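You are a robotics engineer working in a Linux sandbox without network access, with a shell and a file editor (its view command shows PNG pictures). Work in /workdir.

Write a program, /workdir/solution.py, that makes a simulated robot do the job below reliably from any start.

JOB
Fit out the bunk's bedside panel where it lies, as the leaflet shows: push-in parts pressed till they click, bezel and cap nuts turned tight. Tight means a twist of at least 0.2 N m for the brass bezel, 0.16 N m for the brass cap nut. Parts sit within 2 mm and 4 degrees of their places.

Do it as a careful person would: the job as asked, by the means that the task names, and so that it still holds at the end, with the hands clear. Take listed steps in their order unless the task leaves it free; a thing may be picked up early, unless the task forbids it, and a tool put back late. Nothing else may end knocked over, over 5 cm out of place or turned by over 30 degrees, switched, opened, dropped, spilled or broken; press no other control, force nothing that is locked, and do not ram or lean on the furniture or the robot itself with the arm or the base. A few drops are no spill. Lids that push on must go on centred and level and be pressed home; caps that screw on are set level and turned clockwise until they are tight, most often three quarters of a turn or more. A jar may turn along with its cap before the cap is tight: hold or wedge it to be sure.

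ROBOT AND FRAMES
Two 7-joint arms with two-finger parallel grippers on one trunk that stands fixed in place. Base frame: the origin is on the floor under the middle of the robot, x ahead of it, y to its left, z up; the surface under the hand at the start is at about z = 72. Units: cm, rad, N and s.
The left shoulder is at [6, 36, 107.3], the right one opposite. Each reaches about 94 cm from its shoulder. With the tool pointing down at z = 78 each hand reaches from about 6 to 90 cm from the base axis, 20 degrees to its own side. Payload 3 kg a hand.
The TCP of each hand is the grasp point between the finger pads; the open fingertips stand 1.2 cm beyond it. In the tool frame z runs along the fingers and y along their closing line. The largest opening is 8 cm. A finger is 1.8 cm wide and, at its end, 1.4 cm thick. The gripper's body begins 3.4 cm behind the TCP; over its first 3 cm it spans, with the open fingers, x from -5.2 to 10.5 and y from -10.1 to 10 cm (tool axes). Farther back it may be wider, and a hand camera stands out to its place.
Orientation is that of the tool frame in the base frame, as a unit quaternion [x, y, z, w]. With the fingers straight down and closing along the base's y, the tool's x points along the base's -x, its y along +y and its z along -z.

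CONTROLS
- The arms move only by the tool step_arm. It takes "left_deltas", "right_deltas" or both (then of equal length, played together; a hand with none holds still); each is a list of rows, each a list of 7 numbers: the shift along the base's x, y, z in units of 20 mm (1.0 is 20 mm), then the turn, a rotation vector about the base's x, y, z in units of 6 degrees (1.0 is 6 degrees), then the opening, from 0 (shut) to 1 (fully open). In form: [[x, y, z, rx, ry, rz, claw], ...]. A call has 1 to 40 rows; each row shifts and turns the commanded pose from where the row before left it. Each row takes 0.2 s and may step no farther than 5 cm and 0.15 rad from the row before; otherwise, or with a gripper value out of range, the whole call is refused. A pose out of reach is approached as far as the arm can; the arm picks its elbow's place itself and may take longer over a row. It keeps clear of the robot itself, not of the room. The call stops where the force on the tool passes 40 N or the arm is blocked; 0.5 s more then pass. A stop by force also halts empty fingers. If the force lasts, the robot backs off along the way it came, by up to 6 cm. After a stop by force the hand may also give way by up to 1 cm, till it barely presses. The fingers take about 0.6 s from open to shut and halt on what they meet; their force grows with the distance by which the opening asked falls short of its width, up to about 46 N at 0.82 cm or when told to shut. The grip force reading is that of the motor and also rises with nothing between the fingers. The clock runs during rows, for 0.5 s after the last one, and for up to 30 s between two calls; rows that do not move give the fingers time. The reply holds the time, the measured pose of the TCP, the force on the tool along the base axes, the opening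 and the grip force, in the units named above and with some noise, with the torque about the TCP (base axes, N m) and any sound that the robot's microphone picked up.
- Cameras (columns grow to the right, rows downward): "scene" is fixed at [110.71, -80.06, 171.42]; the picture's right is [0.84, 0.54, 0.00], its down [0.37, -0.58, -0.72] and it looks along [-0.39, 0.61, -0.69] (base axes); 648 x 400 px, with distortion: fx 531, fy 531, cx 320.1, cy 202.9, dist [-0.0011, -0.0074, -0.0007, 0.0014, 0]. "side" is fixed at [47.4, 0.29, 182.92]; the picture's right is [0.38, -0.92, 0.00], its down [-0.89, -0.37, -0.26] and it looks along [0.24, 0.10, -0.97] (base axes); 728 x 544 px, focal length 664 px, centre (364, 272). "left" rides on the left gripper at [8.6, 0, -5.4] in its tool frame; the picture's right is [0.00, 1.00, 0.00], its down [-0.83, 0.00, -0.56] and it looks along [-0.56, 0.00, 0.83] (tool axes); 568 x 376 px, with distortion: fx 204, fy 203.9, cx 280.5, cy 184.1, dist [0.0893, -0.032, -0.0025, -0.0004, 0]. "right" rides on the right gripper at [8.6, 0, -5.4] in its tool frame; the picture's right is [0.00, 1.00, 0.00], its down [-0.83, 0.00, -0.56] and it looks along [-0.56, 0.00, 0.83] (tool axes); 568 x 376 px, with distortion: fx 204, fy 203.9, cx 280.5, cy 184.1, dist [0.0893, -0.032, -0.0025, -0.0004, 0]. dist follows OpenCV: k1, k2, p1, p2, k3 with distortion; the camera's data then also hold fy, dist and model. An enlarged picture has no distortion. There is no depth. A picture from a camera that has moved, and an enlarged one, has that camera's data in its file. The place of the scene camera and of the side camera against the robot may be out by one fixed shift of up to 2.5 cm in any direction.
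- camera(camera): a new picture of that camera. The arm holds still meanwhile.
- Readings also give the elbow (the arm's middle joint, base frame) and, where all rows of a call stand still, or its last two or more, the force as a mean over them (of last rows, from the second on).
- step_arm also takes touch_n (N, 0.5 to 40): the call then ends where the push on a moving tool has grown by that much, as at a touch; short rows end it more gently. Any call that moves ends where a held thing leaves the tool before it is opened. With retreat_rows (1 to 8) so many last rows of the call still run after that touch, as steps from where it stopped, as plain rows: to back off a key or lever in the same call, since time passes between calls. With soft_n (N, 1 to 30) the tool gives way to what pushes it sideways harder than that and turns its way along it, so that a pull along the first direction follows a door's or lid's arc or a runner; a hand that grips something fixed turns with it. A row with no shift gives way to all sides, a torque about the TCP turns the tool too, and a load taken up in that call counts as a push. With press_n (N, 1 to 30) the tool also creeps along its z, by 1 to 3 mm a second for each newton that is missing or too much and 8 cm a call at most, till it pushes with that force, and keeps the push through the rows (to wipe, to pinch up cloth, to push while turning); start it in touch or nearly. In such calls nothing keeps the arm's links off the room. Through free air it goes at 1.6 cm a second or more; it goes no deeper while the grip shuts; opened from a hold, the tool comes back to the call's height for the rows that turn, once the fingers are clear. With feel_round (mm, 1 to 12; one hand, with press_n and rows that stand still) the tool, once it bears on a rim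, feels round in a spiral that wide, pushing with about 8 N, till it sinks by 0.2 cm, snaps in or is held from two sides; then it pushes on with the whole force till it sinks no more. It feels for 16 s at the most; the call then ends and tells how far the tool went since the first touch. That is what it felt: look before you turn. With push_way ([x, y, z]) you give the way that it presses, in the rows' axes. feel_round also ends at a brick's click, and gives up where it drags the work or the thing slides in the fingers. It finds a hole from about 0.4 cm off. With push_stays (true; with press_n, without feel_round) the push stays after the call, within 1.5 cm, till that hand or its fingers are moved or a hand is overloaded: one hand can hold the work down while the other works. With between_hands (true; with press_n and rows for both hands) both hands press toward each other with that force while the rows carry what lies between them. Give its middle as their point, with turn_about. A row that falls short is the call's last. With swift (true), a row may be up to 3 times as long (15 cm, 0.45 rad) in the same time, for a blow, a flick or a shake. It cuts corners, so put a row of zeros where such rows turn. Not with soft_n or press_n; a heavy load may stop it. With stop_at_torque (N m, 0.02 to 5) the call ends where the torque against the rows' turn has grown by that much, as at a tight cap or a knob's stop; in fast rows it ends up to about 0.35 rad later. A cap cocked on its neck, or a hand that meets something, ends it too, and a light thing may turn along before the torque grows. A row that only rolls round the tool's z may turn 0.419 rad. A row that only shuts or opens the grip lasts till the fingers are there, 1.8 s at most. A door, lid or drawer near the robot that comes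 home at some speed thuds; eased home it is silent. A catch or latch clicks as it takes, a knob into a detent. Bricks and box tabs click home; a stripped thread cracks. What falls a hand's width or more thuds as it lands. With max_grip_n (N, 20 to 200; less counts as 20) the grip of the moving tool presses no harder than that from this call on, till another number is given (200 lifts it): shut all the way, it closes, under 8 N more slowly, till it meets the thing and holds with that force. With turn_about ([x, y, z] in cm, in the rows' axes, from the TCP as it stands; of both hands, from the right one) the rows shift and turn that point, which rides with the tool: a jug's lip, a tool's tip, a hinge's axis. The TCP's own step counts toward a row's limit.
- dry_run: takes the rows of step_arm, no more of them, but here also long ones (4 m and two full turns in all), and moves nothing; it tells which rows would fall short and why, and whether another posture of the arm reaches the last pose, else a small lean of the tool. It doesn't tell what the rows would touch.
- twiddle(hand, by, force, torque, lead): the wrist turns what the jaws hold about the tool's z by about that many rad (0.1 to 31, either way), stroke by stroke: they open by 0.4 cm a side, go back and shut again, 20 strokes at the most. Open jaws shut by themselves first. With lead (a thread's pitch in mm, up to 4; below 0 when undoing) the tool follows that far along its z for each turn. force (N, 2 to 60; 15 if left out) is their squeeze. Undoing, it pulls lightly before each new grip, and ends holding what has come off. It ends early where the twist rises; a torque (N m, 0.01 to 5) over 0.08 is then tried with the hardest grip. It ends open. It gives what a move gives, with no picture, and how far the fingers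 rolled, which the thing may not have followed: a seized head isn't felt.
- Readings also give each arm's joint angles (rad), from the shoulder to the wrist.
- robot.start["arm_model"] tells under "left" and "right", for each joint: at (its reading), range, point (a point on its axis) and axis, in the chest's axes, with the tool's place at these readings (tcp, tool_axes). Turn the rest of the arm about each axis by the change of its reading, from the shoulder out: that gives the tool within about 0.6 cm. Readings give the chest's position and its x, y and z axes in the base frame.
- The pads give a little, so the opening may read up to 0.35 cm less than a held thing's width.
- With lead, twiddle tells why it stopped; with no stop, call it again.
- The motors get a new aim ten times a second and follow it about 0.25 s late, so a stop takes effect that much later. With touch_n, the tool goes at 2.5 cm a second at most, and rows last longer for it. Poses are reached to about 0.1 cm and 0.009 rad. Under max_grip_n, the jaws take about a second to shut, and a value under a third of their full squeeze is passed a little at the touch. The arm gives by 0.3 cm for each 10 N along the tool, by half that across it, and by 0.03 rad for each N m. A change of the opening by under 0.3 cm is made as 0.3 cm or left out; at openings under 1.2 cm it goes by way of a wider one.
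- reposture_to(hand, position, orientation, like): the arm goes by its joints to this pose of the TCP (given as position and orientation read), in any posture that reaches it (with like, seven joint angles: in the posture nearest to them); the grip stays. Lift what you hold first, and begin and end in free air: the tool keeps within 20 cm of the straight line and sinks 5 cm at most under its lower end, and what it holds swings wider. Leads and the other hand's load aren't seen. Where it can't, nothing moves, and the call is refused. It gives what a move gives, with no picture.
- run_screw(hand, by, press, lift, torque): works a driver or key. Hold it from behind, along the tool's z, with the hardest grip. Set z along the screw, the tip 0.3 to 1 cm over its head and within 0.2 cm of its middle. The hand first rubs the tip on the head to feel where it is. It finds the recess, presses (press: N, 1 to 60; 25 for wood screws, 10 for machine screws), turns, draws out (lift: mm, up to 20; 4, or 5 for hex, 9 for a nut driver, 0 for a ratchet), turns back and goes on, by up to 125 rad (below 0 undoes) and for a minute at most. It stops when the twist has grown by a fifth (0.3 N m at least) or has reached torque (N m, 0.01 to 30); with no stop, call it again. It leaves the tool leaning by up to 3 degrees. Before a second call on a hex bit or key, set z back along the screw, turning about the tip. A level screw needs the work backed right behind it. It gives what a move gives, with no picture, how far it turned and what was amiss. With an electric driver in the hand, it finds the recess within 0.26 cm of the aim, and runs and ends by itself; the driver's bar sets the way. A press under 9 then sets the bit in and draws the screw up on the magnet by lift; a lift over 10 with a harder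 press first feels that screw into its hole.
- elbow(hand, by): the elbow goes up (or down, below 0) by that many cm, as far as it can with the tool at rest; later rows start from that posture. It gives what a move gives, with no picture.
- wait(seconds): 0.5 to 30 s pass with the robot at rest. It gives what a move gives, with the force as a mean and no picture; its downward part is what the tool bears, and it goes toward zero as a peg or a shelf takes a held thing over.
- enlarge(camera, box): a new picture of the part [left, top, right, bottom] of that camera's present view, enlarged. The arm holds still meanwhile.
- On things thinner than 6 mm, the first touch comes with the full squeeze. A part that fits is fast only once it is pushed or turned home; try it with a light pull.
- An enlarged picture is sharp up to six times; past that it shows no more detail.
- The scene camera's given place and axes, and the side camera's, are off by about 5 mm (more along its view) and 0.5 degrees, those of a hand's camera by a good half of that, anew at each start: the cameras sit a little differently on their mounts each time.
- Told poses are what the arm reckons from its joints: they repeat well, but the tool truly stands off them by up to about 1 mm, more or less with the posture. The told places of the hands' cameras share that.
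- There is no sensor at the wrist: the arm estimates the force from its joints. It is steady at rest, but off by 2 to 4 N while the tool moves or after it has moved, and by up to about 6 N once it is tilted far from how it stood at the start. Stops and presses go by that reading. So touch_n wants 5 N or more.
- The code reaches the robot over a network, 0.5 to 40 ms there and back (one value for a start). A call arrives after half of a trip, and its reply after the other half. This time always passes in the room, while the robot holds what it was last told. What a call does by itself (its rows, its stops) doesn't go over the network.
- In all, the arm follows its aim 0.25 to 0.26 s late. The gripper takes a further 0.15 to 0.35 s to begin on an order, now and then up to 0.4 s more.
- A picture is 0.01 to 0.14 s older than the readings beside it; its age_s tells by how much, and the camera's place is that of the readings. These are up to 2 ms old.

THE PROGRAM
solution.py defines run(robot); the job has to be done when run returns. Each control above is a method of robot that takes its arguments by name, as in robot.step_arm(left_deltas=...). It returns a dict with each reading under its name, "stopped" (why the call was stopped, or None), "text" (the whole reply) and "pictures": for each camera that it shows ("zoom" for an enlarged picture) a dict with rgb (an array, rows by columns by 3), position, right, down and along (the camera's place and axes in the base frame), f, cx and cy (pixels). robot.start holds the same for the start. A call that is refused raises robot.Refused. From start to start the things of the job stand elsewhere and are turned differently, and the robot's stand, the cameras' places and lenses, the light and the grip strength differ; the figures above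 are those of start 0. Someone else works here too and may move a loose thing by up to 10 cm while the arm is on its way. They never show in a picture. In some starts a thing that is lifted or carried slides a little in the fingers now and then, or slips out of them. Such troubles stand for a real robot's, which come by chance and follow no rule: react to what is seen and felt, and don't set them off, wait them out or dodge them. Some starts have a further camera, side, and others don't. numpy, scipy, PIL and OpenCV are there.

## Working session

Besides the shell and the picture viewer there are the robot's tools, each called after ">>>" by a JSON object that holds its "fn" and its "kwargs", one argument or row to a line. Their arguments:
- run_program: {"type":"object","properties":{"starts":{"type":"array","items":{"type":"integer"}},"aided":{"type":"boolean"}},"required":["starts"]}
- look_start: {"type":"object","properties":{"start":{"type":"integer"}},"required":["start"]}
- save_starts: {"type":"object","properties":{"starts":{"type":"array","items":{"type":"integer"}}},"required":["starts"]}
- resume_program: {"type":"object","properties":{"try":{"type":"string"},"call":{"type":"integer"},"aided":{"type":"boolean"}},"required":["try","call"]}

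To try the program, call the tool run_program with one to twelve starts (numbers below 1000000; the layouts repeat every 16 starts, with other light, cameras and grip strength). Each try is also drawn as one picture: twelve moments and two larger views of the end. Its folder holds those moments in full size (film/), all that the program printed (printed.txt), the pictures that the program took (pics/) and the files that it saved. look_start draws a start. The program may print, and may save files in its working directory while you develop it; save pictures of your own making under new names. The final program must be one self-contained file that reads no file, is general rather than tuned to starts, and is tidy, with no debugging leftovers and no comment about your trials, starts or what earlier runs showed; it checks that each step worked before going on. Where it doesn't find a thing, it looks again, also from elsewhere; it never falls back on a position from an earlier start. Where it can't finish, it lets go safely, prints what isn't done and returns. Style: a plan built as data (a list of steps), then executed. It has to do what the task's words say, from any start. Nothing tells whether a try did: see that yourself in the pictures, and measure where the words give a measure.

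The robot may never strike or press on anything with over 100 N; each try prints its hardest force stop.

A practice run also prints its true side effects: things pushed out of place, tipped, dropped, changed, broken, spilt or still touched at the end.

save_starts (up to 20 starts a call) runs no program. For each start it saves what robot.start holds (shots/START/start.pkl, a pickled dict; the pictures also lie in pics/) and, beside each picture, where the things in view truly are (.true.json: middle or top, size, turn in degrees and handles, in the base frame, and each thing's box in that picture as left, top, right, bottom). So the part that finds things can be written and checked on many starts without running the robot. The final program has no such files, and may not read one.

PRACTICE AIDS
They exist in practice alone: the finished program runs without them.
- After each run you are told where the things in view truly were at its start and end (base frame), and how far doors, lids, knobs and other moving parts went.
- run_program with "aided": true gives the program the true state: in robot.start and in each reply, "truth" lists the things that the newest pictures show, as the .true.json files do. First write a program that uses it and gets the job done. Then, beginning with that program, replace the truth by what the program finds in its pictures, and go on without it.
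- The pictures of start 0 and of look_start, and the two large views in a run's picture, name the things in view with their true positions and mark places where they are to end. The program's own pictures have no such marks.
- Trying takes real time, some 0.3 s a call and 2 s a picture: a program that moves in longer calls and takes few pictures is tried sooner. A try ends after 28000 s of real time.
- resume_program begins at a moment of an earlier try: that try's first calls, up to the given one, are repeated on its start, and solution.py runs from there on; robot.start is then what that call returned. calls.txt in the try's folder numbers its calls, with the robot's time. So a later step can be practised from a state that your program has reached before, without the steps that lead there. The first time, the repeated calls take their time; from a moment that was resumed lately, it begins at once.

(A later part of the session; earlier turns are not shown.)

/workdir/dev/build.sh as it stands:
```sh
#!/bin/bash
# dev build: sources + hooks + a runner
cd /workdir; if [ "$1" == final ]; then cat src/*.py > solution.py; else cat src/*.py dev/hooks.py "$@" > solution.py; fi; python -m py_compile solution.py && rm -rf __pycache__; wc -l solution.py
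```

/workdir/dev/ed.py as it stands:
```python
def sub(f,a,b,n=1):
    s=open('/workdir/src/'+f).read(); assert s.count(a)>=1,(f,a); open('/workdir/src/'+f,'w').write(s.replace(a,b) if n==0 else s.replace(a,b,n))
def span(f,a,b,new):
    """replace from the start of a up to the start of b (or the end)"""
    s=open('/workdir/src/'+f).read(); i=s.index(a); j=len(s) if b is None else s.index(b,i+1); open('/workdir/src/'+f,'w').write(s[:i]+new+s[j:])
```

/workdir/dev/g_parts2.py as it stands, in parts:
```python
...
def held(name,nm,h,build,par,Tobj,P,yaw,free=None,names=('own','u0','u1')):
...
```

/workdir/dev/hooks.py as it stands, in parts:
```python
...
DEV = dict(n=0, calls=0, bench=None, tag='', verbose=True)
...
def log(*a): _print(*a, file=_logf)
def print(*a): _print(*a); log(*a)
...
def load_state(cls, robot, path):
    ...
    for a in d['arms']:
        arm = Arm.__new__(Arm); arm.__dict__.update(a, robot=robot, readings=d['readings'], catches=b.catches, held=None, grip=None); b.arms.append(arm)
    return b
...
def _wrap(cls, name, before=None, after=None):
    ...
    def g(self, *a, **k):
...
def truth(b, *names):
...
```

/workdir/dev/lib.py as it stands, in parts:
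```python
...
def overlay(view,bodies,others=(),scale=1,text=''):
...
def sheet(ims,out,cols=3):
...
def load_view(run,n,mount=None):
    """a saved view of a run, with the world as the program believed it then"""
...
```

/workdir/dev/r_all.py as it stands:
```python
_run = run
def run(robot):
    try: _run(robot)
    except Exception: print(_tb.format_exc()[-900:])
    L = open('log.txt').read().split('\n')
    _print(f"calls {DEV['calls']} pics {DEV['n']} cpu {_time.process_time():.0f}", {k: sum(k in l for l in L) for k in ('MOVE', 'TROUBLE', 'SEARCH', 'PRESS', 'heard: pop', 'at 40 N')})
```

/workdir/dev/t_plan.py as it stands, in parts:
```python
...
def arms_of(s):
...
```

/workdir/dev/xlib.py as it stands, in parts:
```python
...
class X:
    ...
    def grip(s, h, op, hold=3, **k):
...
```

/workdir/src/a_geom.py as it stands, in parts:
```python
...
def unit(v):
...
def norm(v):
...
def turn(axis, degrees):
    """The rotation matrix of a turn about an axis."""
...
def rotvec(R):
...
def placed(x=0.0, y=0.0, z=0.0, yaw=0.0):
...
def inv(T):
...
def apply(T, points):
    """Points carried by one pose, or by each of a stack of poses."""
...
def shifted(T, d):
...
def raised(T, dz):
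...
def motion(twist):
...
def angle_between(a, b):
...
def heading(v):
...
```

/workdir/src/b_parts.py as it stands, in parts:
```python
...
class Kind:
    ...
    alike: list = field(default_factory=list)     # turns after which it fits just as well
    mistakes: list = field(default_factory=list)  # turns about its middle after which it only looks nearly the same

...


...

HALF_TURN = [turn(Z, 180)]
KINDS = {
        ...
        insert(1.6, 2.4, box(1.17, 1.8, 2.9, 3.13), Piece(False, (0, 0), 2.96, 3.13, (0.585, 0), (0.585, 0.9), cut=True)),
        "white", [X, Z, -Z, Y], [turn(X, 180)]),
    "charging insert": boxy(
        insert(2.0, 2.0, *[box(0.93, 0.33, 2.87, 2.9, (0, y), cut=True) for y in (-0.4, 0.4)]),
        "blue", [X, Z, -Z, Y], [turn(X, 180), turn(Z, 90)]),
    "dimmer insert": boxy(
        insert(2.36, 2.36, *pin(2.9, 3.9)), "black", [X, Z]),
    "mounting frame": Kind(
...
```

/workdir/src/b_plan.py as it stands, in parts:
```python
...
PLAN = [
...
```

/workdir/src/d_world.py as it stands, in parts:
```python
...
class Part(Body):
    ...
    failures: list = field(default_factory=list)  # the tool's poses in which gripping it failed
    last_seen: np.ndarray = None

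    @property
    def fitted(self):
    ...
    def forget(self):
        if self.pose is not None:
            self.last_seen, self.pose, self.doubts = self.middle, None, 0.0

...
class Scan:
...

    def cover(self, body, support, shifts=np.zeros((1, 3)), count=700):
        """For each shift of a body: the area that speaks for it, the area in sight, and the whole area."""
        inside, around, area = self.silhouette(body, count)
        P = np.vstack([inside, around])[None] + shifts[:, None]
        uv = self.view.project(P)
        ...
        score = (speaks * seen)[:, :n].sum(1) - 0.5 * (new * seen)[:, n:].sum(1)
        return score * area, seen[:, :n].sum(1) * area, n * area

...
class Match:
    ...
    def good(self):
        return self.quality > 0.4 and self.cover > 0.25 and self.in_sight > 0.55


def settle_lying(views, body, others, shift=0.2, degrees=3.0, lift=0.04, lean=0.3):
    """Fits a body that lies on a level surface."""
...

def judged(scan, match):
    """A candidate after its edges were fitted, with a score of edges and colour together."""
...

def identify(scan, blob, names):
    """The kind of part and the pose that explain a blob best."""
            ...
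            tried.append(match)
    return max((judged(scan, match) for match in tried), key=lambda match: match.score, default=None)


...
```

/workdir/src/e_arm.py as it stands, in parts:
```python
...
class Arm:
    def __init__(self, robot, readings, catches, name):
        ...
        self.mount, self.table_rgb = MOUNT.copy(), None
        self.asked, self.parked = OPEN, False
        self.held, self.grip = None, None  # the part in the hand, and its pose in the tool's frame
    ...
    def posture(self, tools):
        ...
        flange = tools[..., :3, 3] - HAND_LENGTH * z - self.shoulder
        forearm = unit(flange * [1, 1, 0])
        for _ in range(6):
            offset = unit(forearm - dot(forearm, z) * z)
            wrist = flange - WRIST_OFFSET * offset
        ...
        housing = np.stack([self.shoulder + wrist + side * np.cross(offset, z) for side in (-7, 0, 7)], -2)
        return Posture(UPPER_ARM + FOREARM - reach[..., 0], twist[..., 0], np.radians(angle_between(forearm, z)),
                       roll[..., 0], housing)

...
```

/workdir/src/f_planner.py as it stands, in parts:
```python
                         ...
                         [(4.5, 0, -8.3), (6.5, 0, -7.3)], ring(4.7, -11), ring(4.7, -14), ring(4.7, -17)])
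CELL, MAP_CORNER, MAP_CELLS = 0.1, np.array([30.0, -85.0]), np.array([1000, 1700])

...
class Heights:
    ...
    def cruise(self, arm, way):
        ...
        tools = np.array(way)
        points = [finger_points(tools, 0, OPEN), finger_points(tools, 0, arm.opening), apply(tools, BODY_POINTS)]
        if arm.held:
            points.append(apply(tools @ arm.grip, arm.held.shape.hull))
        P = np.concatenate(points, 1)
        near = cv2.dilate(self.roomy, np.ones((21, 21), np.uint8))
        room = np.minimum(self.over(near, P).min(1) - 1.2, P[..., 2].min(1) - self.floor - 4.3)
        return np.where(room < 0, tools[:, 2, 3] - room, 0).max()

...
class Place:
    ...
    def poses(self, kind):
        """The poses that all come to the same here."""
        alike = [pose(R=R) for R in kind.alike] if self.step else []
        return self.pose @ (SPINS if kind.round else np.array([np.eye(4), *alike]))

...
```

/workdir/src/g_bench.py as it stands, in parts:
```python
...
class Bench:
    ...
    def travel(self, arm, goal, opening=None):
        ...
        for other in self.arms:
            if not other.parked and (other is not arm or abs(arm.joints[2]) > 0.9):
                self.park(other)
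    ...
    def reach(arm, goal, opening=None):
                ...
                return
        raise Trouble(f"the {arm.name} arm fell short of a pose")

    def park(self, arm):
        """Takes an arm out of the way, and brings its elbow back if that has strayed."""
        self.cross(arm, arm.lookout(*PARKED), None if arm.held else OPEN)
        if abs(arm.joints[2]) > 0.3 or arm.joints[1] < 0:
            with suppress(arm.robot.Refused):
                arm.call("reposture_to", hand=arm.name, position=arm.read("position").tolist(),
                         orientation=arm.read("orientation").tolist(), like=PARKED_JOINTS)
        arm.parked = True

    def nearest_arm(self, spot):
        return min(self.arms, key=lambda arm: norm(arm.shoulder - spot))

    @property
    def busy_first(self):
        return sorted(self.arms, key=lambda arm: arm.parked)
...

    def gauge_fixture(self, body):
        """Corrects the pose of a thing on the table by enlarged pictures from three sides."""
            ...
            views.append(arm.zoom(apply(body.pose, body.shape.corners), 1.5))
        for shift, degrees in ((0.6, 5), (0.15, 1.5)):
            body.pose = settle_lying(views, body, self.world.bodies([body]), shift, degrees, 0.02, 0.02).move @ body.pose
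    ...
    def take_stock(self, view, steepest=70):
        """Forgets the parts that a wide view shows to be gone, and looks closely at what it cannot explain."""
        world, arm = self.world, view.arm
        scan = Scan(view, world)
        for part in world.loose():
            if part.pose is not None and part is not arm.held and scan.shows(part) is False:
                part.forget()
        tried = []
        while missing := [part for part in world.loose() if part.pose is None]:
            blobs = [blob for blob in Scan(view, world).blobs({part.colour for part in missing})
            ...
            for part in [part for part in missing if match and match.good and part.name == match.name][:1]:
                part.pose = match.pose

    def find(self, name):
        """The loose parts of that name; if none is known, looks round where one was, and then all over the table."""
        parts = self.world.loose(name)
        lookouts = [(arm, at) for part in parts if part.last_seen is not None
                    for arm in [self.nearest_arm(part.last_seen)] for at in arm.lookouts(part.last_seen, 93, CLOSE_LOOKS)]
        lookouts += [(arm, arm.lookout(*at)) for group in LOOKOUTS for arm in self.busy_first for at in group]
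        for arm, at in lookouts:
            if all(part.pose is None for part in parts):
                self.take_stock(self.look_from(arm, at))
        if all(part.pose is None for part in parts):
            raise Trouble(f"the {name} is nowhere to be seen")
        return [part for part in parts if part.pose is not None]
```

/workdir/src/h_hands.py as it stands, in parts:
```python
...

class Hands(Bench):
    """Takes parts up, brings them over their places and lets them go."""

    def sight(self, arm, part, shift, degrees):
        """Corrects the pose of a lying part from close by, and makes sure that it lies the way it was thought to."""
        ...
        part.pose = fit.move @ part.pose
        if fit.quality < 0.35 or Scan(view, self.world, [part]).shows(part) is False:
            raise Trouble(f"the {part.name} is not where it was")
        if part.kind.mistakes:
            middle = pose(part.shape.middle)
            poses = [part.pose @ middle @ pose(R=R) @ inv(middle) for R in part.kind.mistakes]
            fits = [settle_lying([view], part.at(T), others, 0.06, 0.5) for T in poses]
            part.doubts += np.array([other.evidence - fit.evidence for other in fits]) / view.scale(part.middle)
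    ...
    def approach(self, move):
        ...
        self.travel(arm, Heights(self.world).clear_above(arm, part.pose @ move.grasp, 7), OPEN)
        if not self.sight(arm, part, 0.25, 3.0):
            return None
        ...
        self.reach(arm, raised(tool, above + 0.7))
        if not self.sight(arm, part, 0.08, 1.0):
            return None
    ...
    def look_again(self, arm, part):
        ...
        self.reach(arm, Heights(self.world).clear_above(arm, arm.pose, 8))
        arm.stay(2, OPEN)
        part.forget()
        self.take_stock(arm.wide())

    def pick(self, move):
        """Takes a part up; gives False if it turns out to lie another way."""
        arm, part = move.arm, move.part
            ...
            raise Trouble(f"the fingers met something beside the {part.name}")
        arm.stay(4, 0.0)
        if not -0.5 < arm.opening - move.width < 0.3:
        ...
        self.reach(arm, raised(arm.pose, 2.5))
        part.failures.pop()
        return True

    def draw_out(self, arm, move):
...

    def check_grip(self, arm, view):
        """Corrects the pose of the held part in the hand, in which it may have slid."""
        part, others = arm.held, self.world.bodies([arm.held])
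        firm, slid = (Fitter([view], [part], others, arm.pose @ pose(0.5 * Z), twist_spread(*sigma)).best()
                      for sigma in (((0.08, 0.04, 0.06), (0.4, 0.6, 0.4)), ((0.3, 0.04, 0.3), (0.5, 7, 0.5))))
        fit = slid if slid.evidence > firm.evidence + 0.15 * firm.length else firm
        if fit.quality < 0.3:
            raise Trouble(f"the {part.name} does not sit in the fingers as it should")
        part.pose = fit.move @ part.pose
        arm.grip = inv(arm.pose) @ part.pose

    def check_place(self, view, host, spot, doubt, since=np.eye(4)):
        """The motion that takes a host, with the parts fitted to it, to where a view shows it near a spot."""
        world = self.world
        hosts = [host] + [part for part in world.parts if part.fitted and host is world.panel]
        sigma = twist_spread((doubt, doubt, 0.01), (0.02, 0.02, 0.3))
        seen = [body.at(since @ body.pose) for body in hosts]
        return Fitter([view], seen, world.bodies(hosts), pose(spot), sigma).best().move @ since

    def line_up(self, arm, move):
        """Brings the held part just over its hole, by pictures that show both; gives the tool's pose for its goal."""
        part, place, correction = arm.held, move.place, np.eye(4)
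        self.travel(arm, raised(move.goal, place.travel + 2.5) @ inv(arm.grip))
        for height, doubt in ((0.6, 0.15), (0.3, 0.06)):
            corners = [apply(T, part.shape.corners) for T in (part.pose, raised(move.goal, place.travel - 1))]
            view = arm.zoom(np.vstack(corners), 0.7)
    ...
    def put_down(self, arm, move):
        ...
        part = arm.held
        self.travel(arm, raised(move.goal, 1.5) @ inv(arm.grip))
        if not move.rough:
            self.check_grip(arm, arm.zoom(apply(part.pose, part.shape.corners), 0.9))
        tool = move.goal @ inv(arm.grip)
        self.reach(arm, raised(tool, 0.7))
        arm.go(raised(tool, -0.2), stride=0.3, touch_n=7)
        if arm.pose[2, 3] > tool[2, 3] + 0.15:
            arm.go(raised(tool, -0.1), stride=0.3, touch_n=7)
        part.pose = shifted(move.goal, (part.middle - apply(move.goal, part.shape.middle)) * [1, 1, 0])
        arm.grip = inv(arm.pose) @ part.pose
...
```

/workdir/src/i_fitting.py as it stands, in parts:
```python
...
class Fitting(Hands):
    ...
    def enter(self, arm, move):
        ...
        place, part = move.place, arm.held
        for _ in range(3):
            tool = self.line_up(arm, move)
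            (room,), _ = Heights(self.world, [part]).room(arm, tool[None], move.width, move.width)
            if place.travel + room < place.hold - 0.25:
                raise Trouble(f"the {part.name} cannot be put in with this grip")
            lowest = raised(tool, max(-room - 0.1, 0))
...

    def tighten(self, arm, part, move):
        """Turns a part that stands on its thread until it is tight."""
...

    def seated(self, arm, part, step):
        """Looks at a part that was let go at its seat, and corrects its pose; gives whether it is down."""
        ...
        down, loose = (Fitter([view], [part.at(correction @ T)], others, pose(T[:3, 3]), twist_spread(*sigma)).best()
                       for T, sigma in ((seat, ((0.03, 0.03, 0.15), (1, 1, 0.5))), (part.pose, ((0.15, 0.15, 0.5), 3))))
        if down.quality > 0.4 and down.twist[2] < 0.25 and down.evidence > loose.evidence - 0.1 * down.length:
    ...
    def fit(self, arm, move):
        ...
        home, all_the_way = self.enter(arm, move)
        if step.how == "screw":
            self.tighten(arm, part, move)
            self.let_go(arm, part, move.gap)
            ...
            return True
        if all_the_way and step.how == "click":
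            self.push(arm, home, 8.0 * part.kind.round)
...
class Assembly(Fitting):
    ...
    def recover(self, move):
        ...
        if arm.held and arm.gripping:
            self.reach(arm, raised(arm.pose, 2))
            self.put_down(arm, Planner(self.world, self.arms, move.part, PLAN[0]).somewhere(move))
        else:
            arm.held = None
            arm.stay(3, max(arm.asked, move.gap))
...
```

```bash
cd /workdir/dev; python - <<'E'
from ed import *
# --- arm model
sub('e_arm.py','''        return Posture(UPPER_ARM + FOREARM - reach[..., 0], twist[..., 0], np.radians(angle_between(forearm, z)),
                       roll[..., 0], housing)''','''        bend = np.arctan2(dot(forearm, offset), dot(forearm, z)) * (dot(offset, before) > 0.99)
        return Posture(UPPER_ARM + FOREARM - reach[..., 0], twist[..., 0], bend[..., 0], roll[..., 0], housing)''')
sub('e_arm.py','''        forearm = unit(flange * [1, 1, 0])
        for _ in range(6):
            offset = unit(forearm - dot(forearm, z) * z)''','''        forearm = offset = unit(flange * [1, 1, 0])
        for _ in range(7):
            before, offset = offset, unit(forearm - dot(forearm, z) * z)''')
sub('e_arm.py','self.asked, self.parked = OPEN, False','self.asked, self.parked, self.strayed = OPEN, False, False')
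# --- parts
sub('b_parts.py','''    mistakes: list = field(default_factory=list)  # turns about its middle after which it only looks nearly the same''','''    mistakes: list = field(default_factory=list)  # motions after which it only looks nearly the same''')
sub('b_parts.py','''HALF_TURN = [turn(Z, 180)]''','''def flipped(z):
    return pose(2 * z * Z, turn(X, 180))


HALF_TURN = [placed(yaw=180)]''')
sub('b_parts.py','[X, Z, -Z, Y], [turn(X, 180)]),','[X, Z, -Z, Y], [flipped(1.5)]),')
sub('b_parts.py','[turn(X, 180), turn(Z, 90)]),','[flipped(1.45), placed(yaw=90)]),')
sub('b_parts.py','"black", [X, Z]),','"black", [X, Z], [flipped(1.45)]),')
sub('f_planner.py','''        alike = [pose(R=R) for R in kind.alike] if self.step else []
''','''        alike = kind.alike if self.step else []
''')
sub('f_planner.py','''        points = [finger_points(tools, 0, OPEN), finger_points(tools, 0, arm.opening), apply(tools, BODY_POINTS)]
        if arm.held:
            points.append(apply(tools @ arm.grip, arm.held.shape.hull))
        P = np.concatenate(points, 1)
        near = cv2.dilate(self.roomy, np.ones((21, 21), np.uint8))
        room = np.minimum(self.over(near, P).min(1) - 1.2, P[..., 2].min(1) - self.floor - 4.3)
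''','''        hand = [finger_points(tools, 0, OPEN), finger_points(tools, 0, arm.opening), apply(tools, BODY_POINTS)]
        load = [apply(tools @ arm.grip, arm.held.shape.hull)] if arm.held else []
        near = cv2.dilate(self.roomy, np.ones((21, 21), np.uint8))
        room = np.min([np.minimum(self.over(near, P) - margin, P[..., 2] - self.floor - 4.3).min(1)
                       for points, margin in ((hand, 1.2), (load, SLIDE)) for P in points], 0)
''')
sub('f_planner.py','''CELL, MAP_CORNER''','''SLIDE = 2.8  # how much lower a part may come to hang when it slides in the fingers
CELL, MAP_CORNER''')
# --- world
sub('d_world.py','''    last_seen: np.ndarray = None
''','''    last_seen: np.ndarray = None
    examined: bool = False  # whether its pose was found from several sides
''')
sub('d_world.py','self.last_seen, self.pose, self.doubts = self.middle, None, 0.0','self.last_seen, self.pose, self.doubts, self.examined = self.middle, None, 0.0, False')
sub('d_world.py','''    def cover(self, body, support''','''    def read(self, support, P):
        """For points that nothing known hides: how their pixels speak for a thing, and how much of them is new."""
        uv = self.view.project(P)
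        speaks, new, depth = np.moveaxis(sample(support, uv / 2), 2, 0)
        seen = self.view.within(uv, 0) & (norm(P - self.view.eye) < depth + 0.3)
        return speaks * seen, new * seen, seen

    def cover(self, body, support''')
span('d_world.py','        P = np.vstack([inside, around])[None]','        return score * area','''        speaks, new, seen = self.read(support, np.vstack([inside, around])[None] + shifts[:, None])
        n = len(inside)
        score = speaks[:, :n].sum(1) - 0.5 * new[:, n:].sum(1)
''')
sub('d_world.py','return self.quality > 0.4 and self.cover > 0.25 and self.in_sight > 0.55','return self.quality > 0.4 and self.cover > (0.1 if self.quality > 0.7 else 0.25) and self.in_sight > 0.55')
span('d_world.py','def judged(','def identify(','''def judged(scans, name, T, *spreads):
    """A kind of part fitted by its edges from a pose on, with a score of edges and colour together."""
    kind, views = KINDS[name], [scan.view for scan in scans]
    body = Body(name, kind.shape, kind.colour, T)
    fit = settle_lying(views, body, scans[0].known, *spreads)
    body.pose = fit.move @ T
    area, seen, whole = np.mean([np.hstack(scan.cover(body, scan.support(kind.colour))) for scan in scans], 0)
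    usual = angle_between(body.pose[2, :3], kind.rests[0][2, :3]) < 20
    score = fit.evidence / sum(view.scale(body.middle) for view in views) + 1.5 * area + 1.0 * usual
    return Match(name, body.pose, score, area / (seen + 0.1), fit.quality, seen / (whole + 0.1))


''')
sub('d_world.py','''    return max((judged(scan, match) for match in tried), key=lambda match: match.score, default=None)
''','''    return best_of(judged([scan], match.name, match.pose, 0.25, 5.0) for match in tried)


class Carving:
    """What several views say, cell by cell round a spot, for or against a thing of some colour being there."""
    CELLS = 72

    def __init__(self, scans, colour, spot, reach, heights):
        self.corner, self.cell = spot - reach, 2 * reach / self.CELLS
        P = self.corner + self.cell * grid(*[range(self.CELLS)] * 3).reshape(-1, self.CELLS, 3)
        votes = [scan.read(scan.support(colour), P)[0] for scan in scans]
        votes = np.where(heights.over(heights.exact, P) < -0.1, -1, (np.mean(votes, 0) + np.min(votes, 0)) / 2)
        self.votes, self.cells = votes.reshape([self.CELLS] * 3), P[votes >= 0.6 * votes.max()]

    def rate(self, points):
        cells = np.clip(np.rint((points - self.corner) / self.cell).astype(int), 0, self.CELLS - 1)
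        return self.votes[cells[..., 0], cells[..., 1], cells[..., 2]].mean(-1)

    def fillings(self, shape, count):
        """Different poses in which a shape lies best in the cells that speak for it."""
        random, centred = np.random.default_rng(0), pose(-shape.middle)
        inner = random.uniform(shape.low, shape.high, (2000, 3))
        points = np.vstack([inner[shape.distance(inner) < 0][:50], random.choice(shape.hull, 70)]) - shape.middle
        poses = motion(np.c_[np.zeros((20000, 3)), Rotation.random(20000, 0).as_rotvec()])
        poses[:, :3, 3] = random.choice(self.cells, (20000, 4)).mean(1)
        poses = poses[np.argsort(-self.rate(apply(poses, points)))[:80]]
        for size in np.geomspace(1, 0.12, 12):
            twists = random.normal(size=(len(poses), 40, 6)) * twist_spread(0.4, 40 / (1 + shape.radius))
            near = poses[:, None] @ motion(twists * size * (np.arange(40) > 0)[:, None])
            poses = near[np.arange(len(poses)), self.rate(apply(near, points)).argmax(1)]
        found = []
        for T in poses[np.argsort(-self.rate(apply(poses, points)))] @ centred:
            if all(shape.distance(apply(inv(other) @ T, shape.hull)).max() > 0.35 for other in found):
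                found.append(T)
        return found[:count]


def locate(scans, part, spot, heights):
    """The pose of a part that may lie or lean in any way near a spot."""
    shape = part.shape
    carving = Carving(scans, part.colour, spot, shape.radius + 4, heights)
    best = best_of(judged(scans, part.name, T, 0.15, 6, 0.15, 6) for T in carving.fillings(shape, 10))
    flips = [pose(shape.middle, turn(axis, 180)) @ pose(-shape.middle) for axis in (X, Y)]
    return best_of(judged(scans, part.name, best.pose @ T, 0.1, 2, 0.1, 2) for T in [np.eye(4), *flips, *part.kind.mistakes])
''')
sub('d_world.py','''def settle_lying(''','''def best_of(matches):
    return max(matches, key=lambda match: match.score, default=None)


def settle_lying(''')
# --- bench
sub('g_bench.py','(other is not arm or abs(arm.joints[2]) > 0.9)','(other is not arm or arm.strayed or abs(arm.joints[2]) > 0.9)')
sub('g_bench.py','''        raise Trouble(f"the {arm.name} arm fell short of a pose")''','''        arm.strayed = True
        raise Trouble(f"the {arm.name} arm fell short of a pose")''')
span('g_bench.py','    def park(','    def nearest_arm','''    def park(self, arm):
        """Takes an arm out of the way, and brings its joints back if they have strayed."""
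        goal = arm.lookout(*PARKED)
        if arm.strayed:
            arm.go(raised(arm.pose, max(goal[2, 3] - arm.pose[2, 3], 0)))
        else:
            self.cross(arm, goal, None if arm.held else OPEN)
        if arm.strayed or abs(arm.joints[2]) > 0.3 or arm.joints[1] < 0:
            with suppress(arm.robot.Refused):
                arm.call("reposture_to", hand=arm.name, position=goal[:3, 3].tolist(),
                         orientation=Rotation.from_matrix(goal[:3, :3]).as_quat().tolist(), like=PARKED_JOINTS)
        arm.parked, arm.strayed = norm(arm.pose[:3, 3] - goal[:3, 3]) < 5, False

''')
span('g_bench.py','    def gauge_fixture','        for shift, degrees in','''    def look_round(self, spot, points, margin):
        """Enlarged pictures of some points from three sides."""
        arm, views = self.nearest_arm(spot), []
        for at in arm.lookouts(spot, spot[2] + 13, CLOSE_LOOKS):
            self.travel(arm, at, OPEN)
            views.append(arm.zoom(points, margin))
        return views

    def gauge_fixture(self, body):
        """Corrects the pose of a thing on the table."""
        views = self.look_round(body.middle, apply(body.pose, body.shape.corners), 1.5)
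''')
sub('g_bench.py','''        """Forgets the parts that a wide view shows to be gone, and looks closely at what it cannot explain."""''','''        """Forgets the parts that a wide view shows to be gone, and looks closely at what it cannot explain.

        Gives the patches that are still unexplained then.
        """''')
sub('g_bench.py','''        tried = []
        while missing''','''        tried, riddles = [], []
        while missing''')
sub('g_bench.py','''                part.pose = match.pose

''','''                part.pose = match.pose
                break
            else:
                riddles.append(blobs[0])
        return riddles

    def examine(self, part, spot):
        """Looks from three sides for a part that may lie or lean in any way near a spot."""
        part.forget()
        scans = [Scan(view, self.world) for view in self.look_round(spot, spot[None], part.shape.radius + 3)]
        match = locate(scans, part, spot, Heights(self.world))
        if match.quality > 0.45 and match.cover > 0.1:
            part.pose, part.examined = match.pose, True

''')
span('g_bench.py','        for arm, at in lookouts:\n            if all(part.pose','        if all(part.pose is None for part in parts):\n            raise','''        spots = []
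        for arm, at in lookouts:
            if all(part.pose is None for part in parts):
                view = self.look_from(arm, at)
                for blob in self.take_stock(view):
                    spot = view.on_level(blob.uv, blob.middle[2] + 1.2).mean(0)
                    if (all(part.pose is None for part in parts) and SPEAKS[parts[0].colour][blob.hue] == 1
                            and blob.area > parts[0].shape.radius and all(norm(spot - other) > 3 for other in spots)):
                        spots.append(spot)
                        self.examine(parts[0], spot)
''')
# --- hands
sub('h_hands.py','if fit.quality < 0.35 or Scan','if fit.quality < (0.3 if part.examined else least) or Scan')
sub('h_hands.py','def sight(self, arm, part, shift, degrees):','def sight(self, arm, part, shift, degrees, least):')
sub('h_hands.py','self.sight(arm, part, 0.25, 3.0)','self.sight(arm, part, 0.25, 3.0, 0.55)')
sub('h_hands.py','self.sight(arm, part, 0.08, 1.0)','self.sight(arm, part, 0.08, 1.0, 0.35)')
sub('h_hands.py','''            middle = pose(part.shape.middle)
            poses = [part.pose @ middle @ pose(R=R) @ inv(middle) for R in part.kind.mistakes]
''','''            poses = part.pose @ part.kind.mistakes
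''')
sub('h_hands.py','''        self.take_stock(arm.wide())
''','''        self.take_stock(arm.wide())
        if part.pose is not None:
            self.examine(part, part.middle)
''')
sub('h_hands.py','arm.stay(4, 0.0)','arm.stay(4, 0.0, max_grip_n=CARRYING_GRIP)')
sub('h_hands.py','''class Hands(Bench):''','''CARRYING_GRIP, FULL_GRIP = 20, 200


class Hands(Bench):''')
sub('h_hands.py','''        part.failures.pop()
''','''        part.failures.pop()
        part.examined = False
''')
span('h_hands.py','    def check_grip','    def check_place','''    def check_grip(self, arm, view):
        """Corrects the pose of the held part in the hand, in which it may have slid or swivelled."""
        part, others, pads = arm.held, self.world.bodies([arm.held]), arm.pose @ pose(0.5 * Z)

        def fitted(view, sigma, slide=np.eye(4)):
            first = pads @ slide @ inv(pads)
            fit = Fitter([view], [part.at(first @ part.pose)], others, pads, twist_spread(*sigma)).best()
            return replace(fit, move=fit.move @ first)

        def likelier(usual, *unusual):
            other = max(unusual, key=lambda fit: fit.evidence)
            return other if other.evidence > usual.evidence + 0.15 * usual.length else usual

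        firm, loose = ((0.08, 0.04, 0.06), (0.4, 0.6, 0.4)), ((0.3, 0.04, 0.3), (0.5, 7, 0.5))
        fit = likelier(fitted(view, firm), fitted(view, loose))
        if fit.quality < 0.55:
            view = arm.zoom(apply(part.pose, part.shape.corners), SLIDE)
            fit = likelier(fitted(view, firm), *[fitted(view, loose, pose(z * Z, turn(Y, swivel)))
                                                 for z in (0, 0.8, 1.6) for swivel in (0, -15, 15, -30, 30)])
        if fit.quality < 0.3:
            raise Trouble(f"the {part.name} does not sit in the fingers as it should")
        part.pose = fit.move @ part.pose
        arm.grip = inv(arm.pose) @ part.pose

''')
sub('h_hands.py','raised(move.goal, place.travel + 2.5)','raised(move.goal, place.travel + SLIDE)')
span('h_hands.py','        self.travel(arm, raised(move.goal, 1.5)','        part.pose = shifted(move.goal, (part.middle','''        self.travel(arm, raised(move.goal, SLIDE) @ inv(arm.grip))
        with suppress(Trouble):
            self.check_grip(arm, arm.zoom(apply(part.pose, part.shape.corners), 0.9))
        tool = move.goal @ inv(arm.grip)
        (room,), _ = Heights(self.world, [part]).room(arm, tool[None], move.width, move.gap)
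        if move.place.planned and (room < -0.4 or np.isinf(arm.posture(tool).cost)):
            raise Trouble(f"the {part.name} cannot be put down there with this grip")
        self.reach(arm, raised(tool, SLIDE))
        for _ in range(2):
            if arm.pose[2, 3] > tool[2, 3] + 0.15:
                arm.go(raised(tool, -0.2), stride=0.4, touch_n=7)
''')
E
grep -n "rough" ../src/*.py | cut -c1-170
```

```text
../src/e_arm.py:127:        """Moves through poses, one to a row, and gives the robot's reply."""
../src/f_planner.py:158:def rough_grasps(part, arms, heights):
../src/f_planner.py:220:    rough: bool = True  # whether the part may turn as the fingers close
../src/f_planner.py:312:        """The move to make next, or None if the part cannot be brought to its seat."""
../src/f_planner.py:329:                rough = rough_grasps(self.part, self.arms, heights)
../src/f_planner.py:331:                move = cheapest([move, self.best_move(level, rough, heights) if len(rough.tools) else None])
../src/f_planner.py:365:                moves.append(replace(move, grasp=grasp, place=place, goal=tools[a, 0] @ inv(grasp), cost=cost, rough=True))
../src/f_planner.py:366:        return cheapest(moves) or replace(move, grasp=grasp, place=Place(move.start), goal=move.start, rough=True)
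../src/i_fitting.py:55:        The arm yields sideways under the load, which wedges a tall part, so it works round the line through home.
../src/i_fitting.py:178:    """Works through the plan, and starts a step afresh where it goes wrong."""
```

```bash
cd /workdir/dev; python - <<'E'
from ed import *
span('h_hands.py','        with suppress(Trouble):\n            self.check_grip','        self.reach(arm, raised(tool, SLIDE))','''        if not move.rough:
            self.check_grip(arm, arm.zoom(apply(part.pose, part.shape.corners), 0.9))
        tool = move.goal @ inv(arm.grip)
        (room,), _ = Heights(self.world, [part]).room(arm, tool[None], move.width, move.gap)
        if not move.rough and (room < -0.4 or np.isinf(arm.posture(tool).cost)):
            raise Trouble(f"the {part.name} cannot be put down there with this grip")
''')
span('i_fitting.py','    def tighten(','    def seated(','''    def tighten(self, arm, move, home):
        """Turns the held part, which stands on its thread, until it is tight and down; undoes it if it binds."""
        part, step = arm.held, move.place.step
        height, tool = arm.pose[2, 3] - home[2, 3], home @ arm.grip @ move.grasp
        arm.held, part.pose = None, move.goal

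        def twiddle(by):
            reply = arm.call("twiddle", hand=arm.name, by=by, force=20, torque=1.5 * step.torque,
                             lead=step.pitch * np.sign(by))
            arm.asked = move.gap
            return "rose to the torque" in reply["text"]

        if np.abs(tool - home).max() > 0.1:
            arm.stay(4, move.gap)
            self.reach(arm, raised(tool, height))
        for _ in range(9):
            loose = self.unlatched
            if twiddle(31):
                self.let_go(arm, part, move.gap)
                if self.seated(arm, part, step):
                    return
                self.travel(arm, raised(tool, np.clip(part.pose[2, 3] - move.goal[2, 3], 0, step.travel)), move.gap)
                twiddle(-7)
            elif loose and self.unlatched:
                self.let_go(arm, part, move.gap)
                self.latch_again(part.middle)
                self.travel(arm, raised(tool, 0.3), move.gap)
            elif arm.pose[2, 3] < tool[2, 3] - 0.25:
                arm.stay(4, move.gap)
                self.reach(arm, raised(arm.pose, tool[2, 3] - arm.pose[2, 3]))
        self.let_go(arm, part, move.gap)
        raise DeadEnd(f"the {part.name} does not screw down tight")

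''')
sub('i_fitting.py','''        arm.stay(2, OPEN)
        seat = min(''','''        arm.stay(2, OPEN)
        if part.shape.radius > 8:  # the height of a long part shows only from the side
            self.travel(arm, Heights(world).clear_above(arm, pointing(part.middle + [3, 0, 6], 0, 12), 0))
        seat = min(''')
sub('i_fitting.py','((0.03, 0.03, 0.15), (1, 1, 0.5))','((0.05, 0.05, 0.15), (1, 1, 0.5))')
span('i_fitting.py','        if step.how == "screw":\n            self.tighten','        if all_the_way and step.how == "click"','''        arm.stay(2, max_grip_n=FULL_GRIP)
        if step.how == "screw":
            self.tighten(arm, move, home)
            return True
''')
sub('i_fitting.py','''            self.reach(arm, raised(arm.pose, 2))
''','''            self.reach(arm, raised(arm.pose, 2))
            with suppress(Trouble):
                self.check_grip(arm, arm.zoom(apply(arm.held.pose, arm.held.shape.corners), 0.9))
''')
sub('i_fitting.py','''        with suppress(Trouble):
            if self.unfinished:
                self.recover(self.unfinished)
''','''        for _ in range(3):
            with suppress(Trouble):
                if self.unfinished and self.unfinished.arm.held:
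                    self.recover(self.unfinished)
''')
s=open('hooks.py').read()
s=s.replace("held=None, grip=None); b.arms","held=None, grip=None, strayed=False); b.arms")
s+='''_wrap(Assembly, 'check_grip', before=lambda s, arm, view: DEV.update(grip=arm.grip), after=lambda s, r, arm, view: (lambda T: (norm(T[:3,3]) > 0.25 or norm(rotvec(T[:3,:3])) > 0.06) and log('SLID', arm.held.name, T[:3,3], np.degrees(rotvec(T[:3,:3]))))(arm.grip @ inv(DEV['grip'])))
_locate = locate
def locate(scans, part, spot, heights):
    DEV['verbose'] = False; t = _time.process_time()
    m = _locate(scans, part, spot, heights); DEV['verbose'] = True
    log(f"LOCATE {m.name} views{[s.view.number for s in scans]} spot{spot} -> {apply(m.pose, part.shape.middle)} up{m.pose[2,:3]} x{heading(m.pose[:3,0]):.0f} z{heading(m.pose[:3,2]):.0f} score{m.score:.1f} cover{m.cover:.2f} q{m.quality:.2f} {_time.process_time()-t:.1f}s")
    return m
'''
open('hooks.py','w').write(s)
s=open('r_all.py').read().replace("'SEARCH', 'PRESS',","'SEARCH', 'LOCATE', 'SLID', 'PRESS',"); open('r_all.py','w').write(s)
E
cat > t_x.py <<'E'
from t_case import *
a=arms_of(9)[1]
for T in (pointing((70.75,-24.5,85.4),90.2,0),pointing((69,-23.8,88),-0.1,30),pointing((69,-23.8,77),-0.1,30),pointing((66,1.5,83),0,12),pointing((66,-8.5,83),0,12),pointing((55,-25,74),0,0)):
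    P=a.posture(T); print(np.round([P.slack,P.twist,P.bend,P.roll,P.cost],2))
# dimmer flip
for run,ns in (('025_start25',range(88,100)),):
    for n in ns:
        v,w=load_view(run,n); p=w.loose('dimmer insert')
        if not p or p[0].pose is None or v.held or v.focal<500 or not v.within(v.project(p[0].middle)): continue
        p=p[0]; o=w.bodies([p]); f=settle_lying([v],p,o,.25,3); p.pose=f.move@p.pose; g=settle_lying([v],p.at(p.pose@p.kind.mistakes[0]),o,.06,.5)
        print(n,round(f.quality,2),round(g.quality,2),round((g.evidence-f.evidence)/v.scale(p.middle),2))
# bracket in hand
v,w=load_view('025_start19',137); arm=SimpleNamespace(held=v.held,pose=v.tool,zoom=lambda *a:v,grip=v.d['grip'])
b=Assembly.__new__(Assembly); b.world=w; t=time.time(); b.check_grip(arm,v); T=arm.grip@inv(v.d['grip']); print(T[:3,3],np.degrees(rotvec(T[:3,:3])),time.time()-t)
sheet([overlay(v,[v.held],w.bodies())],'/tmp/a.png')
E
python t_x.py
```

```text
[14.94  0.    0.75 -0.61  0.04]
[25.21 -1.88 -0.    1.01   inf]
[22.5  -2.75 -0.    1.3    inf]
[13.09 -0.22  0.55  1.53  0.05]
[18.05 -0.21  0.43  1.4   0.25]
[28.62  0.    0.26  1.01  0.75]
96 0.59 0.92 6.65
97 0.64 0.86 4.43
99 0.72 0.82 3.64
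[1.116 0.04  1.851] [  0.059 -16.091   0.564] 3.813174247741699
```

View /tmp/a.png

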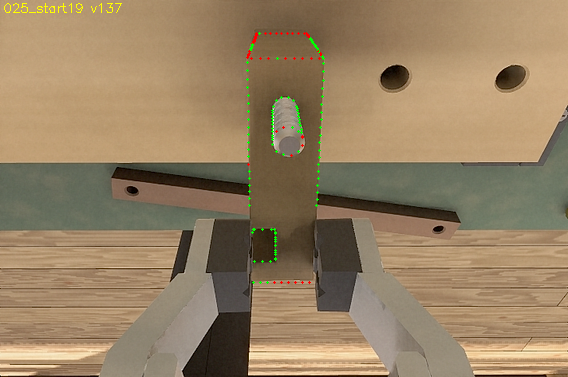

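```bash
cd /workdir; cat > dev/r_chaos.py <<'E'
# practice only: lets go of parts in mid-carry, to exercise the recovery
_follow = Arm.follow
CH = dict(rng=None, left=0, steps=range(0, 7), per_step=1)
def _dropping(self, poses, opening=None, **o):
    b = DEV['bench']
    if not (self.held and len(poses) >= 6 and not o and CH['left'] > 0 and CH['rng'].random() < 0.7): return _follow(self, poses, opening, **o)
    H = Heights(b.world, [self.held]); P = apply(np.array(poses) @ self.grip, self.held.shape.hull)
    rough = np.ptp(P[..., 2] - H.over(H.exact, P), axis=1) > 0.5
    w = 0.12 + rough; k = CH['rng'].choice(len(poses), p=w / w.sum())
    CH['left'] -= 1; name = self.held.name
    _follow(self, poses[:k + 1] + [poses[k]], None); _follow(self, [self.pose] * 2, min(self.opening + 1.5, 8)); r = _follow(self, [self.pose] * 5, 0.0)
    log('DROPPED', name, 'at', self.held.middle); truth(b, name)
    return dict(r, stopped='the held thing left the tool')
Arm.follow = _dropping
def run(robot):
    b = Assembly(robot); CH['rng'] = np.random.default_rng(int(abs(robot.start['left_position'][0] * 1000 + robot.start['right_position'][1] * 77)))
    try:
        b.survey()
        for n in range(max(CH['steps']) + 1):
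            CH['left'] = CH['per_step'] * (n in CH['steps']); b.complete(PLAN[n:])
    except (Trouble, robot.Refused) as t: print('Stopped at', n, PLAN[n].part, t)
    else: print('done')
E
dev/build.sh dev/r_chaos.py dev/r_all.py; cd dev; (python t_plan.py 3 6 9 10 13 15 > /tmp/plan.txt 2>&1 &)
```

```text
2364 solution.py
```

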